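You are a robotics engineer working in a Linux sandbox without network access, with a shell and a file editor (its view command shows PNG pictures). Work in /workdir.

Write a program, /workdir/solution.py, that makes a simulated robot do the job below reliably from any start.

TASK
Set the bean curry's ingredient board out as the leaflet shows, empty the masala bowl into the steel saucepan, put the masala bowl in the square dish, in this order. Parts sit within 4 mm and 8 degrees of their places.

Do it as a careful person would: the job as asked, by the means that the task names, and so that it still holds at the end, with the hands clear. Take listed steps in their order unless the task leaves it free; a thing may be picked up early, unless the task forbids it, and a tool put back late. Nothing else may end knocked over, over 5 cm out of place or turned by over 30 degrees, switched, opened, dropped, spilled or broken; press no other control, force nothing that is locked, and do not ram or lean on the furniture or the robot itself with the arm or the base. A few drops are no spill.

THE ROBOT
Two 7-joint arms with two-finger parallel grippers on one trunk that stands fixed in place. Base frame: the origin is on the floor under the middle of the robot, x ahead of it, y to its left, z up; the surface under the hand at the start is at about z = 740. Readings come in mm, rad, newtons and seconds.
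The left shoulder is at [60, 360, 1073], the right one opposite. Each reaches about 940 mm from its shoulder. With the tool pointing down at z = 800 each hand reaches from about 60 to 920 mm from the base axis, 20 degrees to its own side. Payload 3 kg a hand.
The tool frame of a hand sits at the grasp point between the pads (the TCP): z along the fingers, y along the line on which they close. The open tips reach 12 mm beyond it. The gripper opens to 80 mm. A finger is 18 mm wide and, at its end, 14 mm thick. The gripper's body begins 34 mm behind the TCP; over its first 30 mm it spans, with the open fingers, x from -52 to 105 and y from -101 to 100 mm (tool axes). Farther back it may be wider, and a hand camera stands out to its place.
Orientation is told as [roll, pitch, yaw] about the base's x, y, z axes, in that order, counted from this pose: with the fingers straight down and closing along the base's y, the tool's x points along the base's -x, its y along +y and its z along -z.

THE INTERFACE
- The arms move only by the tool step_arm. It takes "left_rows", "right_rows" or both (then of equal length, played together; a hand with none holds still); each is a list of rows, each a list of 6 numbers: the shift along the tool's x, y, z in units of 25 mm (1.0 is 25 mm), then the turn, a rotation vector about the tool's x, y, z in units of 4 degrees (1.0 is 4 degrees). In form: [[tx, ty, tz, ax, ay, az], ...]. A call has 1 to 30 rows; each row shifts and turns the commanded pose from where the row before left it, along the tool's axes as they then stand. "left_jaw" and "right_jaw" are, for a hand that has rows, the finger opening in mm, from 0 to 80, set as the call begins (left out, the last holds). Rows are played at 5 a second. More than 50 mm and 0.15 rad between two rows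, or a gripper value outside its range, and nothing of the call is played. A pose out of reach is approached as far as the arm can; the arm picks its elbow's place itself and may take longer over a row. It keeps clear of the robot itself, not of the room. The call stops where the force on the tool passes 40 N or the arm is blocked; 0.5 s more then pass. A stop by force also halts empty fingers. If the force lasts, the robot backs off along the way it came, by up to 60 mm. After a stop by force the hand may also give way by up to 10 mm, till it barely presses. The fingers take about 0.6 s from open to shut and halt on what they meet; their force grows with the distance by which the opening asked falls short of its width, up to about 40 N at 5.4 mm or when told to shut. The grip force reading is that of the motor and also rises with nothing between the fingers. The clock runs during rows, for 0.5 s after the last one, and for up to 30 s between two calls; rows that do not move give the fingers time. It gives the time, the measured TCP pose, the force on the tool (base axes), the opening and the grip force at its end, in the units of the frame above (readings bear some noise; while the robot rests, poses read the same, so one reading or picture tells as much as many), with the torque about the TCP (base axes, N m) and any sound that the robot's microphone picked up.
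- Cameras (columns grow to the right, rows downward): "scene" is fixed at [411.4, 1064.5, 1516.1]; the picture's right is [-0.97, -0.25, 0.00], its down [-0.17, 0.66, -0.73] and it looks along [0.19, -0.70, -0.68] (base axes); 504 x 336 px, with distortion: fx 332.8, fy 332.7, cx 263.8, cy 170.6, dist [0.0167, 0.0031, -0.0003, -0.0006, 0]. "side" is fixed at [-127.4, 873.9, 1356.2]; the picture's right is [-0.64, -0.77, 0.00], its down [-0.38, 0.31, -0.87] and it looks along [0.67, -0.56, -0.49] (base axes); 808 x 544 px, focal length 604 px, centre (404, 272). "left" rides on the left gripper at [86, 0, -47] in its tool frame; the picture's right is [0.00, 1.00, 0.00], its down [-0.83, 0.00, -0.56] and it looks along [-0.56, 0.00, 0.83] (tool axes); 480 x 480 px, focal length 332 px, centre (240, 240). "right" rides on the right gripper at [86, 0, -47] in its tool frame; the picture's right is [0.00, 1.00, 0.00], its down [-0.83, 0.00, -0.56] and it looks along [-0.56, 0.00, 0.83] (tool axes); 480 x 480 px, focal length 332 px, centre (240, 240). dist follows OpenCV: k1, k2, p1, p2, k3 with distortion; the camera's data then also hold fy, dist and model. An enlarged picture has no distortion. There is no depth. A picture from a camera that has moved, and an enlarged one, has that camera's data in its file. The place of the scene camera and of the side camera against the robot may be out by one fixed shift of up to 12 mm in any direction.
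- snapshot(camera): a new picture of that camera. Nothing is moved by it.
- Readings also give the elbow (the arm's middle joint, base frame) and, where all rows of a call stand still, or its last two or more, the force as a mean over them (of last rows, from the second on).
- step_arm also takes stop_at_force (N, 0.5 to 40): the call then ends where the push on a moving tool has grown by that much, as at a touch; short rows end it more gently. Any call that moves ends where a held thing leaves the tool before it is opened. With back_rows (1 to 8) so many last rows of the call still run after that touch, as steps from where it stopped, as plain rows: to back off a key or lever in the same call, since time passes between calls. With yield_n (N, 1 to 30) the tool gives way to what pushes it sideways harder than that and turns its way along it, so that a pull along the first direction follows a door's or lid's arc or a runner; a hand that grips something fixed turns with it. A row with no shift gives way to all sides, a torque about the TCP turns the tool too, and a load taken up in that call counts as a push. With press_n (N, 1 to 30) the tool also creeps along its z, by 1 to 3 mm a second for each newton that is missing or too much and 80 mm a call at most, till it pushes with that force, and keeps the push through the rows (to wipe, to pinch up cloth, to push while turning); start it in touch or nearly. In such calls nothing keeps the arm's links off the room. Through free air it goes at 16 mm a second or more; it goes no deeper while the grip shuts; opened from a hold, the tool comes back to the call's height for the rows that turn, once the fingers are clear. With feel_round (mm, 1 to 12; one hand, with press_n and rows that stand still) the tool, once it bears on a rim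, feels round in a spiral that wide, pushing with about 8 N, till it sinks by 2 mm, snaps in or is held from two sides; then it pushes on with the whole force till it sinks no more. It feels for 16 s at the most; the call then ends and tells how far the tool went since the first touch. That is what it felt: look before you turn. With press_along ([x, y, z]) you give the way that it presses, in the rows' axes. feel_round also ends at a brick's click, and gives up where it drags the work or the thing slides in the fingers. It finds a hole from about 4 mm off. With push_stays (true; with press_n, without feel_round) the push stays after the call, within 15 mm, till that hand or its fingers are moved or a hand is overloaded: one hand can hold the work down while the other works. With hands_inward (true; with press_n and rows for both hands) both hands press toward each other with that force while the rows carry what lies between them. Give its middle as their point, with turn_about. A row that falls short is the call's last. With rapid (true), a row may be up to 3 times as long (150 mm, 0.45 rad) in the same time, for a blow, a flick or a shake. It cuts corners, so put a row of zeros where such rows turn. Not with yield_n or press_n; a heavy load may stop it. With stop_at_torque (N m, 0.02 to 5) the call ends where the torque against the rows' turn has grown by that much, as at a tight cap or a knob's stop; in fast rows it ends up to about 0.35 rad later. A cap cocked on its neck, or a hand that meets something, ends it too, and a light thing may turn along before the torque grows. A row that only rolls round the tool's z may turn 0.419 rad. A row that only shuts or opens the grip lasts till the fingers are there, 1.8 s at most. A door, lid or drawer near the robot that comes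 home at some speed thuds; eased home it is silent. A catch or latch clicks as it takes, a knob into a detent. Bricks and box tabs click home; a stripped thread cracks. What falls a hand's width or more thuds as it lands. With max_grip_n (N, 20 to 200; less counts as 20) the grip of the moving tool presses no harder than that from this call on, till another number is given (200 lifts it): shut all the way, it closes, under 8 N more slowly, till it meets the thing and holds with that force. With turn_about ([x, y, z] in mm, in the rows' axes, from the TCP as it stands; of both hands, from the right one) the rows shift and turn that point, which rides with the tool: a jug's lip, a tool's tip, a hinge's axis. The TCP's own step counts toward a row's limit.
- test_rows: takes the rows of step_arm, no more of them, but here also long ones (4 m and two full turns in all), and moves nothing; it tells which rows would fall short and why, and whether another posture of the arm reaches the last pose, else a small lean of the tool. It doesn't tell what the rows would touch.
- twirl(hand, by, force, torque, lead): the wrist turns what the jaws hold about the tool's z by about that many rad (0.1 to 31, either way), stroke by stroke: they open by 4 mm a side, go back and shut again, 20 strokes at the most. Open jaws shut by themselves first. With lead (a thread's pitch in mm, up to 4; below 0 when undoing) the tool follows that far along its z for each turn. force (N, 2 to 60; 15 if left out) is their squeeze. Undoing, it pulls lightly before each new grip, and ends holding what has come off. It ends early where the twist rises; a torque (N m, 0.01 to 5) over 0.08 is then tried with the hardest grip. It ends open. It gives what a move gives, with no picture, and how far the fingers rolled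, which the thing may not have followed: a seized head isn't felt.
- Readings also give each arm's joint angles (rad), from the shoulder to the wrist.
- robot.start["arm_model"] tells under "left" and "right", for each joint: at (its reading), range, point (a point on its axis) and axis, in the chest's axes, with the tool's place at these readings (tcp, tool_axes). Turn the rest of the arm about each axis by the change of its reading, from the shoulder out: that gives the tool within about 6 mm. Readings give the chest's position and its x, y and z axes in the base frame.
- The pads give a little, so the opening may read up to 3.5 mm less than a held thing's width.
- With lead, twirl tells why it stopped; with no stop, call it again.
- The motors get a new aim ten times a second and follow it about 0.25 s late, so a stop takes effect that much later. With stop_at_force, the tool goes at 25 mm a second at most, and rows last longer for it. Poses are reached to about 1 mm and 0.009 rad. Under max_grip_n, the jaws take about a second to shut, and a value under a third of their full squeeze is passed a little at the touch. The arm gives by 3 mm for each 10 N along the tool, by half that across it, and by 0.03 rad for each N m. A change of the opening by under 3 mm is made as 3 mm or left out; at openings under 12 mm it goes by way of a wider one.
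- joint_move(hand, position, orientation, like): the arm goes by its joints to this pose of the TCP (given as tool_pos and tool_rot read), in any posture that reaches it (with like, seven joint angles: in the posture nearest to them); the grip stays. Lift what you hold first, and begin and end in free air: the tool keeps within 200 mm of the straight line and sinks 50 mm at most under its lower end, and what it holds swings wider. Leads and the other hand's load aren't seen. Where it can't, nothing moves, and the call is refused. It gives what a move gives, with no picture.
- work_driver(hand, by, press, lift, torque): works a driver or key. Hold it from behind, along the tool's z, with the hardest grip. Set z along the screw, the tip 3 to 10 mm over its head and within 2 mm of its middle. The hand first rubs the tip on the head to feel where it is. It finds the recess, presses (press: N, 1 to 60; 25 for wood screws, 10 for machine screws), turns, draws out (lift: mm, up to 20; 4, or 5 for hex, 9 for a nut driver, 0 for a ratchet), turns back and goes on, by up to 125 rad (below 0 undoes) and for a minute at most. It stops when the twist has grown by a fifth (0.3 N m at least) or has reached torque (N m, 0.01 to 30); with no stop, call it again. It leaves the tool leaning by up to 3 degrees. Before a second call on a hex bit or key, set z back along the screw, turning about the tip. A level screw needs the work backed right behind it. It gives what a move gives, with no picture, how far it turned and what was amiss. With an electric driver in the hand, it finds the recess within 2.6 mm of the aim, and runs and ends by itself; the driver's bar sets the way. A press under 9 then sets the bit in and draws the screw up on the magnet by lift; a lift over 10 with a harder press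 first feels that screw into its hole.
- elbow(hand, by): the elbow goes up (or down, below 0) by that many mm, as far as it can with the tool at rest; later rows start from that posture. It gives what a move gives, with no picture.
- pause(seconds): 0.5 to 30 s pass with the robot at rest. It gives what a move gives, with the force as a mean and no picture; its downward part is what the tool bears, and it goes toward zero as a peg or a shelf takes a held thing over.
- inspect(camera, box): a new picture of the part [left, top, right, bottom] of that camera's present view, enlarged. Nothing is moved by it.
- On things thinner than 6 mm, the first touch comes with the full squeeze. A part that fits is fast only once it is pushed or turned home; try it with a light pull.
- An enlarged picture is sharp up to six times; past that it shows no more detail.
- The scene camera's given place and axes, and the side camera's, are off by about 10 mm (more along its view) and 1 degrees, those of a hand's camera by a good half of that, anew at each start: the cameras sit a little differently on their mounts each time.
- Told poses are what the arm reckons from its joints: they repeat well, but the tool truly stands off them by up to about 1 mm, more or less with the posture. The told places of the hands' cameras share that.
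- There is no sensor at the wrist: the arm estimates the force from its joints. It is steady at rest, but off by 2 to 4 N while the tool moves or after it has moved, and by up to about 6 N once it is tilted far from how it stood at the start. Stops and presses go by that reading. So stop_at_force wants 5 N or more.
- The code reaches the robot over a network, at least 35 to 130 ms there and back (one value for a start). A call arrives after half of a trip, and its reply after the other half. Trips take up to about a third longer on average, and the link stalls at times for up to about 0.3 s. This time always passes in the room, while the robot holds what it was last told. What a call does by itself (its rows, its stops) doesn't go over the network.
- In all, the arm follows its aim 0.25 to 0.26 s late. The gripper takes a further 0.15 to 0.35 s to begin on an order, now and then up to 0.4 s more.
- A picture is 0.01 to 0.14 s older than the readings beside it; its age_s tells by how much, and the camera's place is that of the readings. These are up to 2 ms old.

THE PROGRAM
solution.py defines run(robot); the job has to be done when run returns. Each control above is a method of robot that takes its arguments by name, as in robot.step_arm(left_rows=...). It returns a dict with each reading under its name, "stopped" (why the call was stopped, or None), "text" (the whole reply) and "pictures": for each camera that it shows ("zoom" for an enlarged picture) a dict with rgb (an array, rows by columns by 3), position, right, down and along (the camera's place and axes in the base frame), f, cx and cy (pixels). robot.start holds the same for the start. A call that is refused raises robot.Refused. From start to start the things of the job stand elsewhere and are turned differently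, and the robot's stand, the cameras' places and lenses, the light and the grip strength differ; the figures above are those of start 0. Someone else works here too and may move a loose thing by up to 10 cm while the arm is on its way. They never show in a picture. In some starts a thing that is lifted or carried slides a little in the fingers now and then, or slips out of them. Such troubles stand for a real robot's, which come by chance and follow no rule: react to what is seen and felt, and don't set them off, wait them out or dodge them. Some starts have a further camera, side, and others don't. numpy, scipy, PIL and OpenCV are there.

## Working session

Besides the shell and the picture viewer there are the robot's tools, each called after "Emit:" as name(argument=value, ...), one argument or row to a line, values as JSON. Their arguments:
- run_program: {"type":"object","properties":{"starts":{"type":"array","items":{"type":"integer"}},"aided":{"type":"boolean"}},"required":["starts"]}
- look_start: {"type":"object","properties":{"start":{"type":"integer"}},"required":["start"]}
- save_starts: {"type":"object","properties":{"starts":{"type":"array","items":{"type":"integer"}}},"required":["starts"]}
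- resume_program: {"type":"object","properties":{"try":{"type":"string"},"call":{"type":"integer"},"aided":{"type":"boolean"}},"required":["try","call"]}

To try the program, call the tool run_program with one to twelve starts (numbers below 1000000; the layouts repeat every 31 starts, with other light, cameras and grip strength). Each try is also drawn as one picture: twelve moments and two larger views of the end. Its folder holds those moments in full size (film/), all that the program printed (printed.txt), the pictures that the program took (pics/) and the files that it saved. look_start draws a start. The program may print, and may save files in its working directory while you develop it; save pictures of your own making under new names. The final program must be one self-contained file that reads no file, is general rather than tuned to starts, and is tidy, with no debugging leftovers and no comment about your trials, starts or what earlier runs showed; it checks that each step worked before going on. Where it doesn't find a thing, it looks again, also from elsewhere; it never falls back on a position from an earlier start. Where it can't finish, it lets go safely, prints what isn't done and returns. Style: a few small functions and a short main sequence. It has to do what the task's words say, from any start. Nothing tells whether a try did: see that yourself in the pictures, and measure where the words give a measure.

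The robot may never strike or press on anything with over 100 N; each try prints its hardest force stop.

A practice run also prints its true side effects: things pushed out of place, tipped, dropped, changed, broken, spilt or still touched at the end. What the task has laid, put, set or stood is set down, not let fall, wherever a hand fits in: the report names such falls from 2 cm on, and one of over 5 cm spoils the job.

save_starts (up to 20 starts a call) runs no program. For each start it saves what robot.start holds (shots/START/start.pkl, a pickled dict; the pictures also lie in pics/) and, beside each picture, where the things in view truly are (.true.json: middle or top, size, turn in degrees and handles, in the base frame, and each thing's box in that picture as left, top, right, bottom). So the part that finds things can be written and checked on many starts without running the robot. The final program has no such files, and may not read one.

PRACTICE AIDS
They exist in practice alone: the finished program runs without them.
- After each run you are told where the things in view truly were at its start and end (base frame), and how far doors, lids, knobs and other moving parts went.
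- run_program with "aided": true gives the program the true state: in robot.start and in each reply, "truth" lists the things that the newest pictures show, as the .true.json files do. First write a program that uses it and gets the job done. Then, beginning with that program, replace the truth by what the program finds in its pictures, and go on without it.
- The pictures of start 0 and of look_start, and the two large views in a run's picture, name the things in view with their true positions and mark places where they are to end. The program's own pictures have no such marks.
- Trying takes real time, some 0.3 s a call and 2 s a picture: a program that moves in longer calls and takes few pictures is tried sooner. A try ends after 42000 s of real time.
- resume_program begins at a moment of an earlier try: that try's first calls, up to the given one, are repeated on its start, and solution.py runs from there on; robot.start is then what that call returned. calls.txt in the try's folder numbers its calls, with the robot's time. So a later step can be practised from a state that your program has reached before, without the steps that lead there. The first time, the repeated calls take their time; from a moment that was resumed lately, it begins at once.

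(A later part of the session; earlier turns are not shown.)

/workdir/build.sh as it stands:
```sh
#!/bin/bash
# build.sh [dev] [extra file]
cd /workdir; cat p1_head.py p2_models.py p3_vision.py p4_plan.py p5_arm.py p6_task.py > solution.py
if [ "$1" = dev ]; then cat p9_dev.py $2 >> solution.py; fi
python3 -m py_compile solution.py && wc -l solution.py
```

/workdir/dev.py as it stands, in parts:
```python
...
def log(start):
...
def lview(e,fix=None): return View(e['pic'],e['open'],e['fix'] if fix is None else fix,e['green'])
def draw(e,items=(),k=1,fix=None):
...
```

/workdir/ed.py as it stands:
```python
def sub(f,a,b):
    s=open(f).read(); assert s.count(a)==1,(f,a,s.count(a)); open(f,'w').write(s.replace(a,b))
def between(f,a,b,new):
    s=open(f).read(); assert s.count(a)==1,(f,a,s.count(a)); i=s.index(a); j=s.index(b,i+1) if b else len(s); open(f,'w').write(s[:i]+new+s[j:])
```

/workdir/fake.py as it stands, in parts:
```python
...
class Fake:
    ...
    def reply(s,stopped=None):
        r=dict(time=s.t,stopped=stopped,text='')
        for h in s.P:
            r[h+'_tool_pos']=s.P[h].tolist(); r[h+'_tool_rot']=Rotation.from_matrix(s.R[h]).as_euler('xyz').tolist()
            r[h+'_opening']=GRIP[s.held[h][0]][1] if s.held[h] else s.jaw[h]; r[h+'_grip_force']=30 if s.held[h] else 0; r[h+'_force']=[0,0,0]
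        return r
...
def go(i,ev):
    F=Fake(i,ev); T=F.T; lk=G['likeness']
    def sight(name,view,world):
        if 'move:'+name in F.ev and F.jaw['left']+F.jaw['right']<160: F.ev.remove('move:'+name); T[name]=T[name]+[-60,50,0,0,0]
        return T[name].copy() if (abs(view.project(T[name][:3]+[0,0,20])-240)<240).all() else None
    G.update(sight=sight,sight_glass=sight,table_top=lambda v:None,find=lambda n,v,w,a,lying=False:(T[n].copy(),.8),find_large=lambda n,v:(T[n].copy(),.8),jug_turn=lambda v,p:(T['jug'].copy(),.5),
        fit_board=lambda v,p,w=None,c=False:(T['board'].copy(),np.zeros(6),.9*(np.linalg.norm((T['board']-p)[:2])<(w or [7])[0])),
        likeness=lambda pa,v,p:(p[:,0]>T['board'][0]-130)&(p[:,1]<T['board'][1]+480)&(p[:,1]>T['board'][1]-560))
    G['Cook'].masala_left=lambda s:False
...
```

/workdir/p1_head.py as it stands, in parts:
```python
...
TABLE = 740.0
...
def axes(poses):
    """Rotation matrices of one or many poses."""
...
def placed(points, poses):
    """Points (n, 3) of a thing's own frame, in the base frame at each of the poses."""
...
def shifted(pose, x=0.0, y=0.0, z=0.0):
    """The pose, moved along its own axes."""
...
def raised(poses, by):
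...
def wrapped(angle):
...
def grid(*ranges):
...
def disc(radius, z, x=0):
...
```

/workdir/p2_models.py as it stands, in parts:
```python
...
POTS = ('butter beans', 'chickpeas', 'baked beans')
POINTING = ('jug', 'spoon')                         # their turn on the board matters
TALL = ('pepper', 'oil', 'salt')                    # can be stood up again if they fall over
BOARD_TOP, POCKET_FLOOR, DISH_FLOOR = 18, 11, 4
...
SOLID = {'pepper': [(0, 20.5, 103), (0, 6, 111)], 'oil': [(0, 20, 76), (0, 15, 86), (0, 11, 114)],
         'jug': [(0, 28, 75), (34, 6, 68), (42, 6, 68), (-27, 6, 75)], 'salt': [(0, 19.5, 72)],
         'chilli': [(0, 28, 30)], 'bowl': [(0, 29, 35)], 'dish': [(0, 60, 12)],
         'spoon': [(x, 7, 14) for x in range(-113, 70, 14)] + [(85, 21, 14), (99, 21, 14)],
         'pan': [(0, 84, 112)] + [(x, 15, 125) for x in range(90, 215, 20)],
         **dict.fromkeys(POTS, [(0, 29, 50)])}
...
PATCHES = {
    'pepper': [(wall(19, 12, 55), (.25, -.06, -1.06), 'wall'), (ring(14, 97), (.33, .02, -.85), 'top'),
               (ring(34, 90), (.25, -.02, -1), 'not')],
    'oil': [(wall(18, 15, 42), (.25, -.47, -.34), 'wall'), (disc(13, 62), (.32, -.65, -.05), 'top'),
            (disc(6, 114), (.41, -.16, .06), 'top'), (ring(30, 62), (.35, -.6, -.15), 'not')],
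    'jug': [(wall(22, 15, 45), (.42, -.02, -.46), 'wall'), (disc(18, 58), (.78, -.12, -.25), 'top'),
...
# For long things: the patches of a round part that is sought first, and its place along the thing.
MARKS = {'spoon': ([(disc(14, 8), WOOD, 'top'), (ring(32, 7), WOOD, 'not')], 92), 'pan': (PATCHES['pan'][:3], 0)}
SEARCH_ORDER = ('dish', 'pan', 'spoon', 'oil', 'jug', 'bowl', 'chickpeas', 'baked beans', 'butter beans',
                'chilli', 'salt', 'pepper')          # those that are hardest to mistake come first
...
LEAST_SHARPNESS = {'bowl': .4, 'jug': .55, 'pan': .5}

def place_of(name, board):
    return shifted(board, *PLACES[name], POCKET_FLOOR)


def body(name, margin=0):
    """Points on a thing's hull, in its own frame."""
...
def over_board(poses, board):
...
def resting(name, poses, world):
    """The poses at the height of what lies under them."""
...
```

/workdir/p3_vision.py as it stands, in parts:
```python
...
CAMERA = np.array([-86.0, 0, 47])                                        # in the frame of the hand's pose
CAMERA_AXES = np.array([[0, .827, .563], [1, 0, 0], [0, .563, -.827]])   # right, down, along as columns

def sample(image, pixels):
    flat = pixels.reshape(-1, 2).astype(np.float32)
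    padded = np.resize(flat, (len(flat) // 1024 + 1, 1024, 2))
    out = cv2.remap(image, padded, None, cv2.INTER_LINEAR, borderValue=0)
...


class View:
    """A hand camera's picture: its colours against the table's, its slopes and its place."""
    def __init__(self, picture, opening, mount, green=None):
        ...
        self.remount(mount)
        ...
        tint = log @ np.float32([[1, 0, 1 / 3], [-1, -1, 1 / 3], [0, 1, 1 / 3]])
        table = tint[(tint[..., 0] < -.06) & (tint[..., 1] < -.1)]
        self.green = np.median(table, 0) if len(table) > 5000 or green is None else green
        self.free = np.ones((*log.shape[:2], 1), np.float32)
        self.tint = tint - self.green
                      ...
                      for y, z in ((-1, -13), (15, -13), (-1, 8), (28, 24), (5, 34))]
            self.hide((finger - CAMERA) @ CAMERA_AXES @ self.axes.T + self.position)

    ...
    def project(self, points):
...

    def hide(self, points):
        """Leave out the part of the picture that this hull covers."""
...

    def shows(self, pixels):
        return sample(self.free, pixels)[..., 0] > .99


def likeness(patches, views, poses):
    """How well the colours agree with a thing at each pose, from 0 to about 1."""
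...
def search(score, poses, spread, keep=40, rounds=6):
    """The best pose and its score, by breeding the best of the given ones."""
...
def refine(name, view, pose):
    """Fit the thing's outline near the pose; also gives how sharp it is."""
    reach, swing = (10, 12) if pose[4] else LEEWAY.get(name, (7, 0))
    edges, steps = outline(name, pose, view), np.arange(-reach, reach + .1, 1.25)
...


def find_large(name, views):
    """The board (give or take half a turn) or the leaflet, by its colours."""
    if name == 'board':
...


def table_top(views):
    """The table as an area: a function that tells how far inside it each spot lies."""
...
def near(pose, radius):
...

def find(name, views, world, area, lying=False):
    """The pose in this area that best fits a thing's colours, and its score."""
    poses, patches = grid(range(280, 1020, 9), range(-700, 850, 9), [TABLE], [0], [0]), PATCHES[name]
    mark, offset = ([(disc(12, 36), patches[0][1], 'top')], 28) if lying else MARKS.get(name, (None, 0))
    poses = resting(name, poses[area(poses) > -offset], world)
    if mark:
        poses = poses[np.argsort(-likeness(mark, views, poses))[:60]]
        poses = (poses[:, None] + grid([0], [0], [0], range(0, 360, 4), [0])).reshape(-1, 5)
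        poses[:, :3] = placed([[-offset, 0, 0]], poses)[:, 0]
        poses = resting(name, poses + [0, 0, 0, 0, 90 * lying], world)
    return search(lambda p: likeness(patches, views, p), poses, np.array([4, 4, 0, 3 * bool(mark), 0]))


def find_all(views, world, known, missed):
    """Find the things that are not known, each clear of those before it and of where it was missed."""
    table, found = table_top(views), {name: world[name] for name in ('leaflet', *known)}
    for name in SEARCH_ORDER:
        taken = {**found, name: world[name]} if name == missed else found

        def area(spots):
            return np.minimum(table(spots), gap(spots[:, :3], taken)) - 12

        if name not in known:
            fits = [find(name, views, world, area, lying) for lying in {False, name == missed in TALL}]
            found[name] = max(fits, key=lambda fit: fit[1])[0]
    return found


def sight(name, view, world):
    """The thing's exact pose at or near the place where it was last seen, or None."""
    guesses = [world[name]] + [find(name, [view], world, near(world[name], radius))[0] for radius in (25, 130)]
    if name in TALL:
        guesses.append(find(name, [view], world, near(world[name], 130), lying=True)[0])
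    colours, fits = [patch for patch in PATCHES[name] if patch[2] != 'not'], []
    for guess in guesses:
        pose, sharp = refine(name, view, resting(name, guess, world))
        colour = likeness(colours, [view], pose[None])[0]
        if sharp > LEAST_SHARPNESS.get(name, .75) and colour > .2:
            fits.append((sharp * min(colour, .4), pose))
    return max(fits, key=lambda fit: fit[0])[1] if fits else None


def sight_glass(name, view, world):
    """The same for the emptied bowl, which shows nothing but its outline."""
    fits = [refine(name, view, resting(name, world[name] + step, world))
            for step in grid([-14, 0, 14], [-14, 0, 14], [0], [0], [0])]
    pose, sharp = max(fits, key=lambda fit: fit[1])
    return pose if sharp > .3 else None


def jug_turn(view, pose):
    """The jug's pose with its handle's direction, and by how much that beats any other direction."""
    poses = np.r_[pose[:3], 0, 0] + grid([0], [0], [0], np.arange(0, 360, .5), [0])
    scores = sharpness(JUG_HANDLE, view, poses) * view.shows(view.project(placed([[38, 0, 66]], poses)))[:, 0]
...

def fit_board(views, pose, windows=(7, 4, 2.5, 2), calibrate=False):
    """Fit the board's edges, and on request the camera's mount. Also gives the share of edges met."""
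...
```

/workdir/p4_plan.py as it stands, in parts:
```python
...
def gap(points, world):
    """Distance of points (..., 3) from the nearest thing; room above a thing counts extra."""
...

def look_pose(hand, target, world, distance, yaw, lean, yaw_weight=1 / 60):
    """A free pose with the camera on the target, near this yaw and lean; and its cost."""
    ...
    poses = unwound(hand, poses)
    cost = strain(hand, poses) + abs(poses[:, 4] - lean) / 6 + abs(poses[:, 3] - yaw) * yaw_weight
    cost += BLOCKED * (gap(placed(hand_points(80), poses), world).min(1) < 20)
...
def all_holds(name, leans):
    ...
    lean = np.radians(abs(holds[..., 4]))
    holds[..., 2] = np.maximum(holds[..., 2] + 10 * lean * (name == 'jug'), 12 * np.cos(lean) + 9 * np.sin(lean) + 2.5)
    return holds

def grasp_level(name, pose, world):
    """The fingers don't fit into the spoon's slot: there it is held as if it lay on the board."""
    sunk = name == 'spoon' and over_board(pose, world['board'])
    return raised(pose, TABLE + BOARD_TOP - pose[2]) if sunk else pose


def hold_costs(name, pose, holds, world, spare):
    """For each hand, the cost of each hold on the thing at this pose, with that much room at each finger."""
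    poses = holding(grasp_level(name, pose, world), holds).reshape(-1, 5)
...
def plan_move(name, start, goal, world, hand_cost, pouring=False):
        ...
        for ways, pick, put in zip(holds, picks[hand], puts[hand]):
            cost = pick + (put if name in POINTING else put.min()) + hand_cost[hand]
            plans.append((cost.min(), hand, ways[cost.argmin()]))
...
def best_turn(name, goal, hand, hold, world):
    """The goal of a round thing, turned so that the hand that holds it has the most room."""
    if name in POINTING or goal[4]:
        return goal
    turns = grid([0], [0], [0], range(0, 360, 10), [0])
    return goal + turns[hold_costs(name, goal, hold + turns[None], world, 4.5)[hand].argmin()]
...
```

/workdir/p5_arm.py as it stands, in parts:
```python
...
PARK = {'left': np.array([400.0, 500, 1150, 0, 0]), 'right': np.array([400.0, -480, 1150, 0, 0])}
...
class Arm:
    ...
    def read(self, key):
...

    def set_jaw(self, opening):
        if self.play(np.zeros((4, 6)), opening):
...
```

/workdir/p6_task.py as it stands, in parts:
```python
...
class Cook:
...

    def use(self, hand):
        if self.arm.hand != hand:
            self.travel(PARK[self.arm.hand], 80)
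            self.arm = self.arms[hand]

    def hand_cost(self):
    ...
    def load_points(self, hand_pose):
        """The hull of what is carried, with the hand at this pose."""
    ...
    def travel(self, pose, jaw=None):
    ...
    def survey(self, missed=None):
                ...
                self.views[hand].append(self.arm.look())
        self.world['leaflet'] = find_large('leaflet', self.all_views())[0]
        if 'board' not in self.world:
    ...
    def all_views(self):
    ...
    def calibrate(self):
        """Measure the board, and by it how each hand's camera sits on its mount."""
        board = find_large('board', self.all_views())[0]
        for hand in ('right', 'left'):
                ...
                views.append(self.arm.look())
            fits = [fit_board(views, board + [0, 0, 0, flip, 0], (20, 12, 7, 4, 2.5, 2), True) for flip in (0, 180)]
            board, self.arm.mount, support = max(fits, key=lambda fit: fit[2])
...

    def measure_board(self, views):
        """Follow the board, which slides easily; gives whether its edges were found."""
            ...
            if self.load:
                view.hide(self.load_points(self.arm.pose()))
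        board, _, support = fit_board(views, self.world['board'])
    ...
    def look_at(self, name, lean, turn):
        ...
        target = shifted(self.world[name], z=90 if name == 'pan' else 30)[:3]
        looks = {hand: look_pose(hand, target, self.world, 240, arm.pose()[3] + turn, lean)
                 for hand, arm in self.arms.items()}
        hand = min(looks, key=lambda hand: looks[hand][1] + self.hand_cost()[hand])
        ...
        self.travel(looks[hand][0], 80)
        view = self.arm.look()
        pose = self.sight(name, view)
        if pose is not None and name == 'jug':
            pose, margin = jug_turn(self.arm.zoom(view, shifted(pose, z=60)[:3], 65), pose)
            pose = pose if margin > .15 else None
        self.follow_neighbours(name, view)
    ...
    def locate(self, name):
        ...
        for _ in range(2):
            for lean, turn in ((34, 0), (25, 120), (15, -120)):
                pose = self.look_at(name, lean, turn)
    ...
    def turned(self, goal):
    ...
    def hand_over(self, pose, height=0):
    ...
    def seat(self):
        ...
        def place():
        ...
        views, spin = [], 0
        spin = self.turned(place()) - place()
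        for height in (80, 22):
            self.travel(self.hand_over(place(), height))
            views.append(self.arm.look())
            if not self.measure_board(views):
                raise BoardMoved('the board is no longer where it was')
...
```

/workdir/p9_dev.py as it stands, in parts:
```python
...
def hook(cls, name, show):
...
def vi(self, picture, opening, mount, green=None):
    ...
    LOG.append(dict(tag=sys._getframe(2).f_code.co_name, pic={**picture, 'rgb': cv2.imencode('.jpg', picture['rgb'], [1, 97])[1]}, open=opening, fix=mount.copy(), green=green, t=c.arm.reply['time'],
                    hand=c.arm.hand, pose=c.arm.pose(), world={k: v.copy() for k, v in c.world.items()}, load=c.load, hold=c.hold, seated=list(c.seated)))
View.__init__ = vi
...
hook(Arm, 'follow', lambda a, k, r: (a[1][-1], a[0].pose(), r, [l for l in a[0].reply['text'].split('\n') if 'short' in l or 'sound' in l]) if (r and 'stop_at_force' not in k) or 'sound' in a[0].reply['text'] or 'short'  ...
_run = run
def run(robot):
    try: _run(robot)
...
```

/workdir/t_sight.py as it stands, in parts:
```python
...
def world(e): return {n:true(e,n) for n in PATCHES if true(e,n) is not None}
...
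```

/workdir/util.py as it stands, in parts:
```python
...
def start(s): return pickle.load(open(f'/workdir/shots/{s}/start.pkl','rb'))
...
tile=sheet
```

```bash
cd /workdir; cat > n.sh <<'E'
#!/bin/bash
# n.sh START FROM_REGEX COUNT
d=$(ls -d /workdir/runs/*_start$1 | tail -1); grep -m1 -A${3:-20} -E "$2" $d/notes.txt | sed -E 's/ +/ /g; s/\[ /[/g; s/ \]/]/g' | cut -c1-${4:-150}
E
chmod +x n.sh; ./n.sh 62 "pick chilli" 9; echo; ./n.sh 63 "pick spoon" 5; echo; ./n.sh 67 "pick spoon" 3; grep -h follow runs/013_start67/notes.txt | cut -c1-250; echo; ./n.sh 79 "sight .* spoon" 22; echo; ./n.sh 90 "sight .* jug" 22 220
```

```text
345.2 pick chilli left [0. 0. 24. 270. 0.] [-0.7 -0.1 23.4 -90.2 0.1] 55.5 33.8
352.4 fit_board 50 [568.6 248.9 -94.6] 0.91
354.9 fit_board 51 [568.6 248.9 -94.7] 0.87
357.9 lower 0.0
364.9 sight 52 chilli None d None
367.7 sight 53 chilli None d None
374.2 sight 54 chilli None d None
475.0 sight 71 chilli None d None
481.6 sight 72 chilli None d None
488.0 sight 73 chilli None d None

496.2 pick spoon left [20. 0. 14.5 180. 0.] [19.7 -0.1 14.4 -180.1 -0.4] 11.5 30.9
501.2 fit_board 62 [568.7 -5.5 91.7] 0.0
508.9 lower 0.1
522.4 fit_board 64 [619.7 432.4 55.9] 0.0
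528.0 sight 65 spoon [648.6 261.9 740. 20.2 0.] d [0.3 0.1]
532.4 sight 66 spoon [648.3 261.4 740. 20.1 0.] d [-0.3 -0.6]

502.1 pick spoon left [20. 0. 14.5 0. 0.] [20.4 0.1 14.8 -0.1 -0.3] 11.7 25.7
507.5 fit_board 63 [667.4 62.5 -89.4] 0.37
516.1 lower 1.4
528.5 fit_board 65 [454.8 451.5 -28.1] 0.0

447.1 sight 61 spoon [600.6 238.7 740. -0.3 0.] d [-3.9 -0.2]
447.1 plan_detour spoon [560. 300. 740. -1.9 0.]
459.2 sight 62 spoon [599.8 238. 740. -0.3 0.] d [-0.8 -0.7]
465.9 pick spoon left [50. 0. 17.5 0. 36.] [50.7 0.4 16.5 0.3 35.9] 10.6 19.8
470.8 lower 0.0
476.6 sight 63 spoon [560.7 300.4 740. 358.7 0.] d [0.7 0.4]
480.9 sight 64 spoon [560.3 300.8 740. 358.7 0.] d [-0.4 0.4]
487.6 pick spoon left [20. 0. 14.5 0. 0.] [19.9 0.5 14.2 -360. -0.1] 11.8 23.8
493.9 fit_board 65 [541. 5.9 -91.8] 0.47
502.4 lower 0.3
515.8 fit_board 67 [491.2 412.5 -0.] 0.5
522.3 sight 68 spoon [557.3 301.4 758. -0.9 0.] d [-3. 0.6]
522.3 fit_board 68 [491.2 412.5 -0.] 0.0
522.3 is_set spoon [66.2 -25.1 7. -0.8]
522.3 plan_detour spoon [720. 220. 740. -0. 0.]
529.0 sight 69 spoon [545.3 302.1 758. 359.2 0.] d [-12. 0.6]
529.0 pick TROUBLE the spoon is no longer where it was
534.1 sight 70 spoon [557.1 301.6 758. -0.8 0.] d [-0.2 0.2]
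534.1 fit_board 70 [491.2 412.5 -0.] 0.0
534.1 is_set spoon [65.9 -24.9 7. -0.7]
534.1 plan_detour spoon [760. 340. 740. 270. 0.]
540.9 sight 71 spoon [545.4 302. 758. 359.3 0.] d [-11.7 0.4]
540.9 pick TROUBLE the spoon is no longer where it was

190.1 sight 26 jug [837.8 -22.7 740. 0. 0.] d [0.1 -1.5]
190.1 jug_turn 90.0 0.83
211.1 sight 28 jug [839.2 -25.1 740. 90. 0.] d [1.4 -2.3]
217.7 pick jug right [0. 0. 61.5 310. -20.] [-0.4 0.1 61.2 -50.2 -20.] 54.3 27.9
218.8 follow [695.9 -49.4 892.2 220.8 -20.] [835.4 -26.1 892.7 44.8 -20.1] stopped in row 3 (right hand): the held thing left the tool; the commanded pose is now the measured one []
229.4 sight 29 jug None d None
231.8 sight 30 jug None d None
234.3 sight 31 jug None d None
300.7 sight 40 jug None d None
303.5 sight 41 jug None d None
305.9 sight 42 jug None d None
374.0 sight 51 jug [706.5 562.5 740. 0. 0.] d [12.9 1.7]
374.0 jug_turn 295.0 0.01
377.6 follow [693.6 580.3 928. 90. 25.] [705.6 545.1 927.7 -0.9 30.3] out of reach ['left hand out of reach, approached as far as the arm can: row 12 (row 12: joint 1 at its end (1 is at the shoulder); short by 2.0 mm an
378.5 follow [705.6 545.1 997.7 -0.9 30.3] [705. 543.7 955.3 -1.4 29.8] out of reach ['left hand out of reach, approached as far as the arm can: row 2 (row 2: joint 1 at its end (1 is at the shoulder); short by 6.0 mm an
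382.8 sight 53 jug [706.7 562.5 740. 0. 0.] d [13. 1.7]
382.8 jug_turn 307.0 0.01
386.2 follow [693.6 580.3 928. 90. 25.] [706.4 542.9 927.2 -1. 30.7] out of reach ['left hand out of reach, approached as far as the arm can: row 12 (row 12: joint 1 at its end (1 is at the shoulder); short by 3.0 mm and
386.9 follow [706.4 542.9 997.2 -1. 30.7] [706. 541.2 940.2 -1.5 30.7] out of reach ['left hand out of reach, approached as far as the arm can: row 1 (row 1: joint 1 at its end (1 is at the shoulder); short by 5.0 mm and
391.0 sight 55 jug [706.6 562.5 740. 0. 0.] d [13. 1.7]
391.0 jug_turn 270.5 0.01
394.2 follow [693.6 580.3 928. 90. 25.] [706.4 544.9 927.9 -0.7 30.2] out of reach ['left hand out of reach, approached as far as the arm can: row 12 (row 12: joint 1 at its end (1 is at the shoulder); short by 2.0 mm an
395.0 follow [706.4 544.9 997.9 -0.7 30.2] [705.5 544.2 941. -0.8 30.1] out of reach ['left hand out of reach, approached as far as the arm can: row 1 (row 1: joint 1 at its end (1 is at the shoulder); short by 5.0 mm an
```

```bash
cd /workdir && grep -n "force on\|40 N\|blocked" runs/013_start67/notes.txt runs/013_start67/calls.txt | cut -c1-250; grep -E "lower|press_down" runs/013_start67/notes.txt | cut -c1-120; cat > t1.py <<'E'
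from dev import *
R=(255,0,0); ims=[]
def hid(e):
    v=lview(e); W=e['world']
    for n in W.keys()&SOLID.keys()-{e['load']}: v.hide(placed(body(n,2),W[n]))
    if e['load']: v.hide(placed((body(e['load'])-e['hold'][:3])@axes(np.r_[0,0,0,e['hold'][3:]]),e['pose']))
    return (draw(e,[('board',W['board'],R)])*(.5+.5*v.free)).astype(np.uint8)
L=log(62); e=L[52]; ims.append(draw(e,[('chilli',e['world']['chilli'],R)]))
for i in (52,53,54):
    e=L[i]; v=lview(e); p,s=refine('chilli',v,e['world']['chilli']); print(p,s,[likeness([q],[v],p[None])[0].round(2) for q in PATCHES['chilli']])
ims.append(hid(log(63)[62])); ims.append(hid(log(67)[63])); L=log(79); ims+=[hid(L[65]),hid(L[67])]; ims.append(draw(log(90)[29]))
tile(ims,3,'a')
E
python3 t1.py
```

```text
142.3 lower 0.1
183.6 lower 0.0
222.7 lower -0.3
271.8 lower 0.4
319.3 lower -0.2
356.1 lower -0.1
390.0 lower -0.1
427.9 lower 6.0
430.1 press_down {} [666.2 -66.1 781.6  40.7  -0. ] 
432.6 press_down {'feel_round': 4} [664.7 -66.  775.5  39.8   0.6] it sank and bears again, or is held from
476.5 lower -0.1
516.1 lower 1.4
558.4 lower 1.0
601.4 lower 0.3
643.9 lower -0.1
687.0 lower 0.5
730.3 lower 0.2Traceback (most recent call last):
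  File "/workdir/t1.py", line 10, in <module>
    e=L[i]; v=lview(e); p,s=refine('chilli',v,e['world']['chilli']); print(p,s,[likeness([q],[v],p[None])[0].round(2) for q in PATCHES['chilli']])
                                                                                ~~~~~~~~^^^^^^^^^^^^^^^^^
  File "<string>", line 80, in likeness
ZeroDivisionError: division by zero
```

View /workdir/v/a.png

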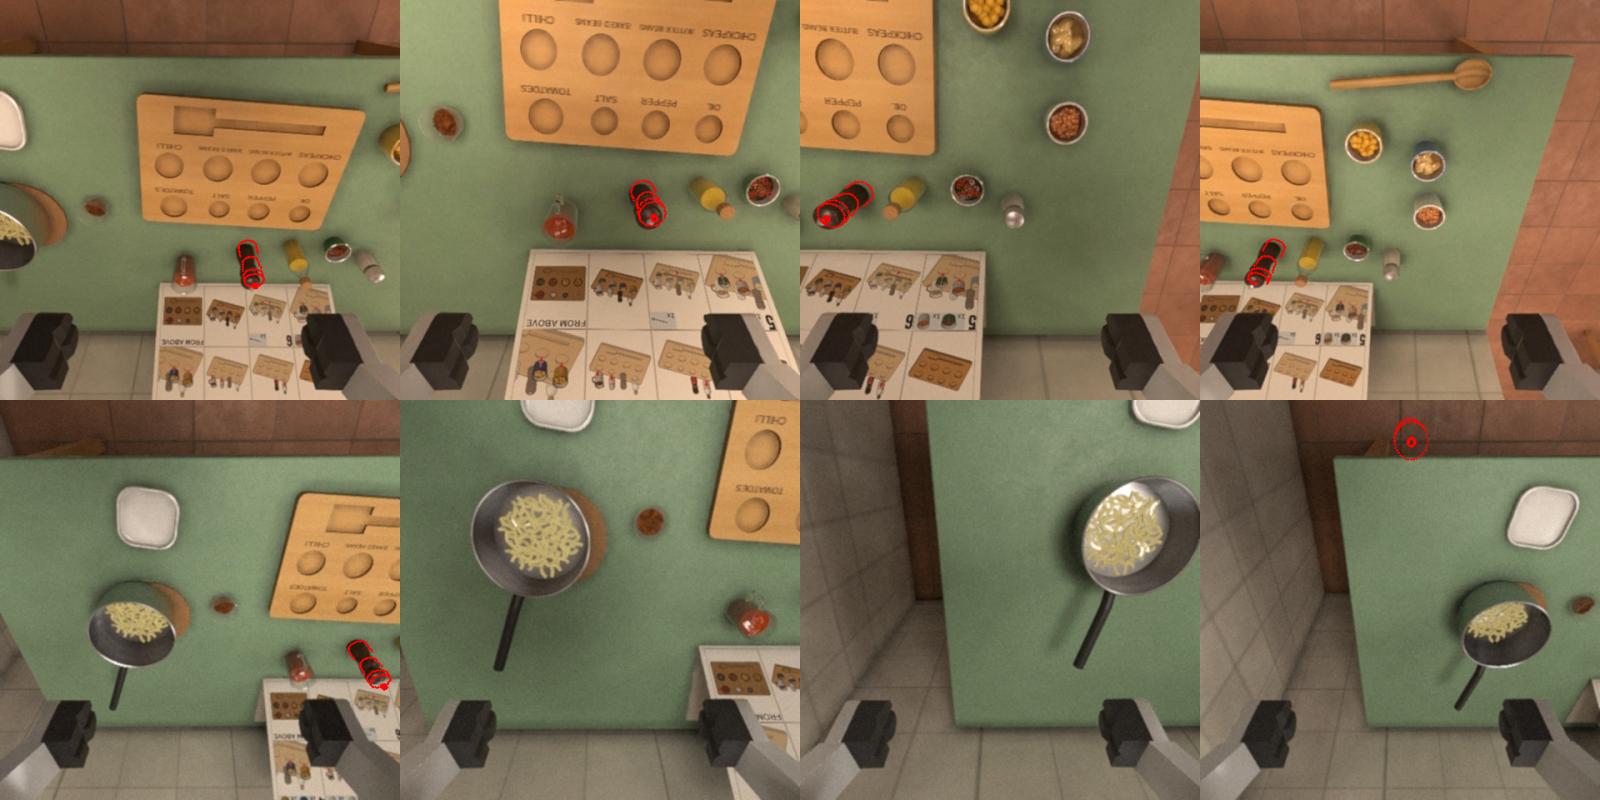

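```bash
cd /workdir && sed -i "s/for q in PATCHES\['chilli'\]\]/for q in PATCHES['chilli'][:3]], v.green/" t1.py && python3 t1.py; head -5 runs/013_start67/calls.txt; grep -i "stop" runs/013_start67/calls.txt | head -5; cat runs/013_start67/printed.txt | tail -3
```

```text
[553.09 119.94 751.   125.33   0.  ] 1.9861893981354986 [np.float64(0.53), np.float64(0.03), np.float64(0.04)] [-0.19 -0.51  3.98]
[553.41 119.93 751.   125.33   0.  ] 2.1096057560986843 [np.float64(0.53), np.float64(0.04), np.float64(0.04)] [-0.19 -0.51  3.98]
[554.72 120.03 751.   125.33   0.  ] 1.895562755760488 [np.float64(0.53), np.float64(0.06), np.float64(0.04)] [-0.19 -0.51  3.98]
1 5.0 s step_arm
2 8.5 s step_arm
3 9.6 s pause
4 9.6 s snapshot
5 13.4 s step_arm
Trouble: the board is no longer where it was.
Stopped: the board is no longer where it was.
Not done: set out the spoon, empty the masala bowl, put the bowl in the dish
```

View /workdir/v/a.png

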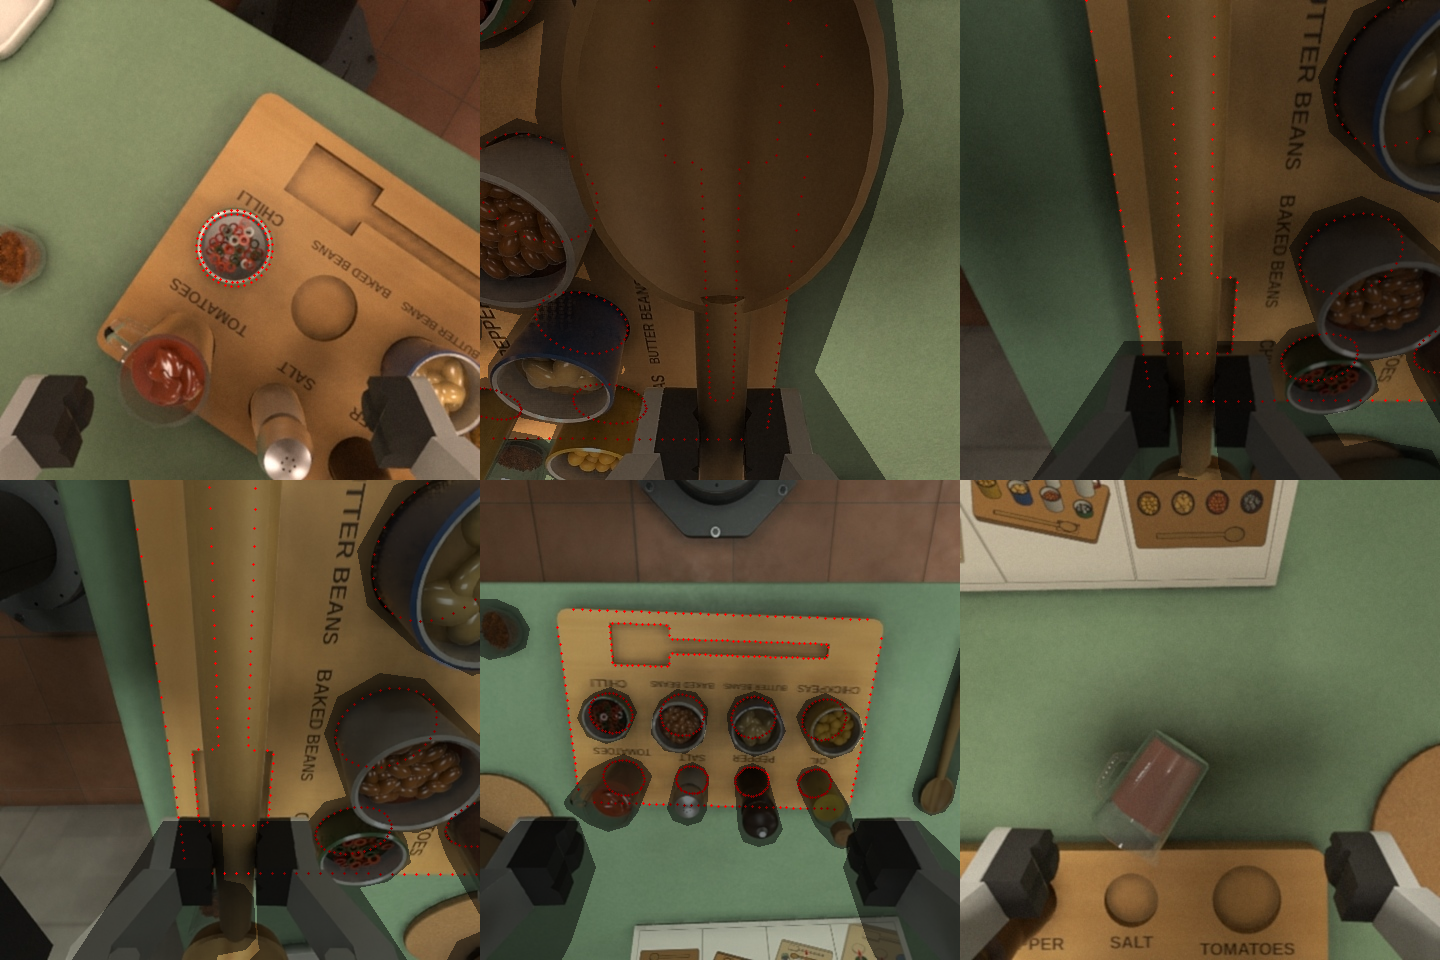

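```bash
cd /workdir && cat > t1.py <<'E'
from dev import *
print([(np.degrees(j['range']).round(),round(np.degrees(j['at']))) for j in start(0)['arm_model']['left']['joints']] if 'joints' in start(0)['arm_model']['left'] else start(0)['arm_model']['left'])
def tint(e):
    log=np.log(cv2.GaussianBlur(e['pic']['rgb'].astype(np.float32),(0,0),1.0)+12)
    return log@np.float32([[1,0,1/3],[-1,-1,1/3],[0,1,1/3]])
for s in (62,63,67,79,90,70):
    L=log(s); W=L[17]['world']
    g=grid(range(W['board'][0].astype(int)-100,900,25),range(W['board'][1].astype(int)-400,W['board'][1].astype(int)+450,25),[740]); g=g[gap(g+[0,0,1],W)>25]
    for h in ('left','right'):
        out=[];used=[]
        for e in L[:60]:
            if e['hand']!=h: continue
            v=lview(e); u=v.project(g); ok=v.shows(u)&(((g-v.position)@v.axes[:,2])>50)
            if ok.sum()>15: out.append(np.median(sample(tint(e),u[ok]),0)); used.append(v.green)
        out=np.array(out); used=np.array(used); print(s,h,len(out),'true',np.percentile(out,[10,50,90],axis=0).T.tolist().__repr__()[:0],np.percentile(out,[10,50,90],axis=0).T.ravel(),'err',np.percentile(abs(used-out),90,axis=0))
E
python3 t1.py
```

```text
{'at': [0.00785, -0.78732, -0.04154, 2.56528, -0.03019, 1.36293, -0.01588], 'range': [[-2.86234, 2.86234], [-1.72788, 1.72788], [-2.86234, 2.86234], [0.10472, 3.03687], [-2.86234, 2.86234], [-0.57596, 3.12414], [-3.64774, 2.07694]], 'point': [[60.0, 360.0, 0.0], [60.0, 360.0, 0.0], [-163.9, 361.8, 223.0], [-105.7, 364.7, 281.4], [287.0, 373.2, 283.0], [287.0, 373.2, 283.0], [375.0, 374.5, 176.0]], 'axis': [[0.0, 0.0, -1.0], [0.0079, 1.0, 0.0], [0.7085, -0.0056, -0.7057], [-0.0214, 0.9993, -0.0294], [-0.9784, -0.0149, 0.206], [-0.0152, 0.9999, 0.0001], [-0.0005, -0.0001, 1.0]], 'slides': [False, False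, False, False, False, False, False], 'tcp': [375.1, 374.5, 76.0], 'tool_axes': [[-1.0, 0.0006, -0.0005], [0.0006, 1.0, 0.0001], [0.0005, 0.0001, -1.0]]}
62 left 47 true  [-0.05 -0.04 -0.02 -0.32 -0.31 -0.3   4.58  4.78  4.88] err [0.15 0.2  0.8 ]
62 right 9 true  [-0.12 -0.11 -0.1  -0.26 -0.26 -0.25  4.79  4.87  4.94] err [0.01 0.01 0.07]
63 left 30 true  [-0.07 -0.06 -0.02 -0.3  -0.29 -0.28  4.58  4.75  4.86] err [0.05 0.01 0.15]
63 right 10 true  [-0.14 -0.14 -0.13 -0.27 -0.27 -0.26  4.53  4.63  4.66] err [0.01 0.01 0.09]
67 left 36 true  [-0.15 -0.14 -0.12 -0.26 -0.25 -0.24  4.25  4.41  4.53] err [0.02 0.01 0.26]
67 right 11 true  [-0.16 -0.15 -0.14 -0.26 -0.26 -0.25  4.44  4.57  4.64] err [0.01 0.01 0.05]
79 left 45 true  [-0.2  -0.2  -0.17 -0.25 -0.24 -0.23  4.53  4.72  4.84] err [0.02 0.01 0.2 ]
79 right 8 true  [-0.15 -0.14 -0.13 -0.29 -0.29 -0.28  4.68  4.8   4.85] err [0.01 0.01 0.09]
90 left 32 true  [-0.12 -0.12 -0.1  -0.31 -0.3  -0.29  4.57  4.79  4.88] err [0.01 0.01 0.21]
90 right 23 true  [-0.13 -0.12 -0.11 -0.29 -0.29 -0.28  4.62  4.76  4.86] err [0.01 0.01 0.08]
70 left 28 true  [-0.16 -0.15 -0.1  -0.26 -0.24 -0.24  4.63  4.82  4.94] err [0.05 0.02 0.1 ]
70 right 19 true  [-0.21 -0.2   0.09 -0.19 -0.17 -0.16  4.46  4.8   4.96] err [0.29 0.02 0.22]
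```

```bash
cd /workdir && python3 - <<'E'
from ed import *
between('p3_vision.py',"        table = tint[","        self.free =","""        if green is None:
            green = np.median(tint[tint[..., 0] < np.percentile(tint[..., 0], 30)], 0)
        table = tint[(abs(tint - green) < [.06, .08, 1]).all(-1)]
        self.green = np.median(table, 0) if len(table) > 5000 else green
""")
between('p3_vision.py','    def hide(','    def shows','''    def hide(self, parts):
        """Leave out what these convex hulls (parts, points, 3) cover."""
        for points in parts:
            if ((points - self.position) @ self.axes[:, 2]).min() > 10:
                cv2.fillConvexPoly(self.free, cv2.convexHull(np.int32(self.project(points))), 0)

''')
sub('p3_vision.py',"self.hide((finger - CAMERA) @ CAMERA_AXES @ self.axes.T + self.position)","self.hide([(finger - CAMERA) @ CAMERA_AXES @ self.axes.T + self.position])")
between('p3_vision.py','def find_large','def table_top','''def find_large(name, views, poses):
    """The board or the leaflet by its colours, starting from these poses."""
    return search(lambda p: likeness(PATCHES[name], views, p), poses, np.array([10, 13, 0, 6, 0]))[0]


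''')
between('p3_vision.py','def find(name','def find_all','''def find(name, views, world, area, lying=False):
    """The pose in this area that best fits a thing's colours, and its score."""
    patches = side_patches(name) if lying else PATCHES[name]
    mark, offset = ([(disc(10, 25), patches[0][1], 'top')], 25) if lying else MARKS.get(name, (None, 0))
    poses = grid(range(280, 1020, 9), range(-700, 850, 9), [TABLE], [0], [0])
    poses = resting(name, poses[area(poses) > -offset], world)
    if not len(poses):
        return world[name], 0.0
    if mark:
        poses = poses[np.argsort(-likeness(mark, views, poses))[:60]]
        poses = (poses[:, None] + grid([0], [0], [0], range(0, 360, 4), [0])).reshape(-1, 5)
        poses[:, :3] = placed([[-offset, 0, 0]], poses)[:, 0]
        poses = resting(name, poses + [0, 0, 0, 0, 90 * lying], world)
    return search(lambda p: likeness(patches, views, p), poses, np.array([4, 4, 0, 3 * bool(mark), 0]))


''')
between('p3_vision.py','def find_all','def sight_glass','''def find_all(views, world, known, missed):
    """Find the things that are not known, each clear of those before it and of where it was missed."""
    table, found = table_top(views), {name: world[name] for name in ('leaflet', *known)}
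    for name in sorted(SEARCH_ORDER, key=lambda name: name == missed):
        taken = {**found, name: world[name]} if name == missed else found

        def area(spots):
            return np.minimum(table(spots), gap(spots[:, :3], taken)) - 12

        if name not in known:
            fits = [find(name, views, world, area, lying) for lying in {False, name == missed and name in TALL}]
            found[name] = max(fits, key=lambda fit: fit[1])[0]
    return found


def best_fit(name, view, world, guesses, patches):
    """The guess whose outline and colours fit best, refined; None if none fits."""
    others, fits = {other: world[other] for other in world.keys() & SOLID.keys() - {name}}, []
    for guess in guesses:
        pose, sharp = refine(name, view, resting(name, guess, world))
        colour = likeness([patch for patch in patches if patch[2] != 'not'], [view], pose[None])[0]
        if sharp > LEAST_SHARPNESS.get(name, .75) and colour > .2 and gap(shifted(pose, z=10)[:3], others) > -5:
            fits.append((sharp * min(colour, .4), pose))
    return max(fits, key=lambda fit: fit[0])[1] if fits else None


def sight(name, view, world):
    """The thing's exact pose at or near the place where it was last seen, upright or fallen; or None."""
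    old = world[name]
    guesses = [old * [1, 1, 1, 1, 0]] + [find(name, [view], world, near(old, radius))[0] for radius in (25, 130)]
    pose = None if old[4] else best_fit(name, view, world, guesses, PATCHES[name])
    if pose is None and name in TALL:
        middle = SOLID[name][0][2] * .45
        centre = shifted(find(name, [view], world, near(old, 130), lying=True)[0], z=middle)
        fallen = [shifted(centre + [0, 0, 0, turn, 0], z=-middle) for turn in range(0, 360, 30)]
        pose = best_fit(name, view, world, fallen + [old] * bool(old[4]), side_patches(name))
    if pose is None and old[4]:
        pose = best_fit(name, view, world, guesses, PATCHES[name])
    return pose


''')
sub('p3_vision.py',"reach, swing = (10, 12) if pose[4]","reach, swing = (11, 16) if pose[4]")
sub('p2_models.py',"TALL = ('pepper', 'oil', 'salt')                    # can be stood up again if they fall over","TALL = ('pepper', 'oil', 'salt', 'jug', *POTS)      # can be stood up again if they fall over")
sub('p2_models.py',"def place_of(",'''def side_patches(name):
    """The patches of a thing that lies on its side."""
    (_, radius, height), colour = SOLID[name][0], PATCHES[name][0][1]
    along = np.linspace(8, .8 * height - 4, 5)
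    return [(grid([-.8 * radius], [-8, 0, 8], along), colour, 'top'),
            (grid([0], [-radius - 8, radius + 8], along), colour, 'not')]


def place_of(''')
sub('p2_models.py',"def place_of(","def place_of(") if 0 else None
sub('p2_models.py',"MARKS = {","ANYWHERE = {'board': grid(range(400, 850, 22), range(-300, 450, 22), [TABLE], range(-180, 0, 15), [0]),\n            'leaflet': grid(range(650, 1150, 14), range(-300, 600, 25), [TABLE], range(-114, -60, 8), [0])}\nMARKS = {")
sub('p4_plan.py',"holds[..., 2] + 10 * lean * (name == 'jug'), 12","holds[..., 2] + np.minimum(10 * lean, 8) * (name == 'jug'),\n                               12")
between('p4_plan.py','def grasp_level','def hold_costs','''def grasp_level(name, pose, world):
    """The pose that the hand aims for: the fingers fit neither into the spoon's slot nor far under a fallen thing."""
    if name == 'spoon' and over_board(pose, world['board']):
        return raised(pose, TABLE + BOARD_TOP - pose[2])
    return raised(pose, 3 * bool(pose[4]))


''')
sub('p4_plan.py',"cost = pick + (put if name in POINTING else put.min())","cost = pick + (put if name in POINTING and not start[4] else put.min())")
sub('p4_plan.py',"    if name in POINTING or goal[4]:\n        return goal\n","    if name == 'spoon' or goal[4]:\n        return goal\n") if 0 else None
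s=open('p6_task.py').read()
s=s.replace("find_large('leaflet', self.all_views())[0]","find_large('leaflet', self.all_views(), ANYWHERE['leaflet'])").replace("find_large('board', self.all_views())[0]","find_large('board', self.all_views(), ANYWHERE['board'])")
s=s.replace("view.hide(self.load_points(self.arm.pose()))","view.hide(self.load_points(self.arm.pose()).reshape(-1, 16, 3))")
s=s.replace("(20, 12, 7, 4, 2.5, 2), True)","WIDE_WINDOWS, True)")
open('p6_task.py','w').write(s)
between('p6_task.py','    def measure_board','    def sight(','''    def measure_board(self, views, windows=WINDOWS):
        """Follow the board, which slides easily; gives whether its edges were found."""
        for view in views:
            for name in self.world.keys() & SOLID.keys() - {self.load}:
                view.hide(placed(body(name, 3), self.world[name]).reshape(-1, 16, 3))
        board, _, support = fit_board(views, self.world['board'], windows)
        if support > .55:
            self.move_board(board)
        return support > .55

    def move_board(self, board):
        self.world['board'] = board
        self.world.update({name: place_of(name, board) for name in self.seated})

    def find_board_again(self):
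        """Look at the whole board from high up, after it was not where it had been."""
        old, views = self.world['board'], []
        for turn in (-50, 50):
            yaw = self.arm.pose()[3] + turn
            self.travel(look_pose(self.arm.hand, old[:3], self.world, 420, yaw, 15, 1 / 8)[0], 80)
            views.append(self.look())
        steps = range(-105, 106, 15)
        guess = find_large('board', views, old + grid(steps, steps, [0], range(-30, 31, 10), [0]))
        for board in (guess, old):
            self.move_board(board)
            if self.measure_board(views, WIDE_WINDOWS):
                return

    def look(self):
        """A picture from the working hand, less what it holds."""
        view = self.arm.look()
        if self.load:
            view.hide(self.load_points(self.arm.pose()).reshape(-1, 16, 3))
        return view

''')
sub('p3_vision.py',"def fit_board(views, pose, windows=(7, 4, 2.5, 2), calibrate=False):","def fit_board(views, pose, windows, calibrate=False):")
sub('p3_vision.py',"\n\ndef sample(","WINDOWS = (7, 4, 2.5, 2)                                                 # how far an edge is sought, in pixels\nWIDE_WINDOWS = (20, 12) + WINDOWS\n\n\ndef sample(")
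sub('p6_task.py',"""        view = self.arm.look()
        if self.load:
            view.hide(self.load_points(self.arm.pose()).reshape(-1, 16, 3))
        old, new = self.world[name], self.sight(name, view)
        if new is None or np""","""        old, new = self.world[name], self.sight(name, self.look())
        if new is None or new[4] != old[4] or np""")
sub('p6_task.py',"        if pose is not None and name == 'jug':","        if pose is not None and name == 'jug' and not pose[4]:")
sub('p6_task.py',"""            self.travel(self.hand_over(place(), height))
            views.append(self.arm.look())
""","""            self.travel(self.hand_over(shifted(place(), y=aside), height))
            views.append(self.look())
""")
sub('p6_task.py',"        spin = self.turned(place()) - place()\n","        spin = self.turned(place()) - place()\n        aside = -40 * (self.load == 'spoon')         # the spoon would hide its slot\n")
# posture
sub('p5_arm.py',"    def set_jaw(",'''    def wound_up(self):
        """Whether the two joints that swing the upper arm have turned far against each other."""
        return abs(np.array(self.read('joint angles'))[[0, 2]]).max() > 1.9

    def unwind(self):
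        self.reply = self.robot.joint_move(hand=self.hand, position=self.read('tool_pos'),
                                           orientation=self.read('tool_rot'), like=PLAIN_POSTURE)

    def set_jaw(''')
sub('p5_arm.py',"TOOL = ","PLAIN_POSTURE = [0, -.6, 0, 2.4, 0, 1.4, 0]\nTOOL = ")
sub('p6_task.py',"""        if self.arm.hand != hand:
            self.travel(PARK[self.arm.hand], 80)
            self.arm = self.arms[hand]
""","""        if self.arm.hand != hand or self.arm.wound_up():
            self.travel(PARK[self.arm.hand], 80)
            if self.arm.wound_up():
                self.arm.unwind()
            self.arm = self.arms[hand]
""")
sub('p6_task.py',"    def use(self, hand):\n","    def use(self, hand):\n        \"\"\"Go on with this hand, empty and in a plain posture; the other one waits aside.\"\"\"\n")
sub('p9_dev.py',"hand=c.arm.hand,","hand=c.arm.hand, q=c.arm.read('joint angles'),")
sub('p9_dev.py',"_run = run\n","""hook(Arm, 'play', lambda a, k, r: ('FORCE', np.array(a[0].read('force')), k, r) if np.linalg.norm(a[0].read('force')) > 22 or (r and 'asked' not in r and 'left the tool' not in r and 'sank' not in r) else None)
hook(Arm, 'unwind', lambda a, k, r: (np.degrees(a[0].read('joint angles')),))
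_run = run
""")
sub('fake.py',"r[h+'_force']=[0,0,0]","r[h+'_force']=[0,0,0]; r[h+'_joint angles']=[0]*7")
sub('fake.py',"find_large=lambda n,v:(T[n].copy(),.8)","find_large=lambda n,v,p:T[n].copy()")
E
sed -n '/^def sight(/,/^def sight_glass/p' p3_vision.py | head -3
cat > t1.py <<'E'
from dev import *
import time
R=(255,0,0); ims=[]
L=log(90)
for i in (29,30,31):
    e=L[i]; t=time.time(); p=sight('jug',lview(e),e['world']); print(p,time.time()-t, p is not None and refine('jug',lview(e),p)[1])
    ims.append(draw(e,[('jug',p,R)] if p is not None else [])[100:400,90:390])
L=log(62); g=None
for e in L[:55]:
    if e['hand']=='left': v=View(e['pic'],e['open'],e['fix'],g); g=v.green
    if e is L[0] or e is L[52]: print(g)
print(sight('chilli',v,e['world']))
tile(ims,3,'a')
E
python3 t1.py
```

```text
def sight(name, view, world):
    """The thing's exact pose at or near the place where it was last seen, upright or fallen; or None."""
    old = world[name]
[815.46  -4.78 768.   506.81  90.  ] 1.9600660800933838 0.6296117459989786
[815.69  -4.74 768.   147.09  90.  ] 1.9175901412963867 0.6333490092773126
[815.77  -4.54 768.   146.96  90.  ] 1.892582654953003 0.6409237986563285
[-0.05 -0.31  4.78]
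[-0.05 -0.31  4.87]
[554.79 120.02 751.   125.33   0.  ]
```

View /workdir/v/a.png

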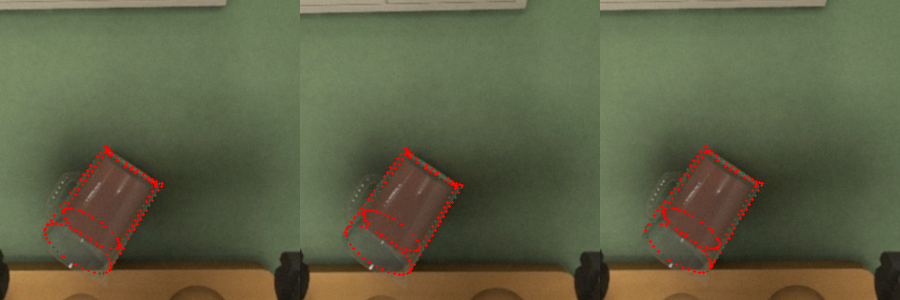

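```bash
cd /workdir && python3 - <<'E'
from ed import *
sub('p4_plan.py',"(put if name in POINTING and not start[4] else put.min())","(put if name in POINTING else put.min())")
sub('p6_task.py',"arm.pose()[3] + turn, lean)\n","arm.pose()[3] + turn, lean,\n                                 1 / 10 if turn else 1 / 60)\n")
sub('p4_plan.py',"abs(poses[:, 3] - yaw) * yaw_weight","abs(wrapped(poses[:, 3] - yaw)) * yaw_weight") if 0 else None
sub('p4_plan.py',"yaw, lean, yaw_weight=1 / 60)","yaw, lean, yaw_weight)")
sub('p6_task.py',"((34, 0), (25, 120), (15, -120))","((34, 0), (25, 90), (15, -180))")
E
python3 fake.py 28 topple:jug 2>&1 | cut -c1-160 | tail -4; ./build.sh dev
```

```text
Trouble: no way to bring the jug to its place.
Stopped: no way to bring the jug to its place.
Not done: set out the jug, set out the salt, set out the butter beans, set out the chickpeas, set out the chilli, set out the baked beans, set out the spoon, em
28 t 203 calls 69 pics 35 minroom (np.float64(1.1), 'oil', 145)
1200 solution.py
```

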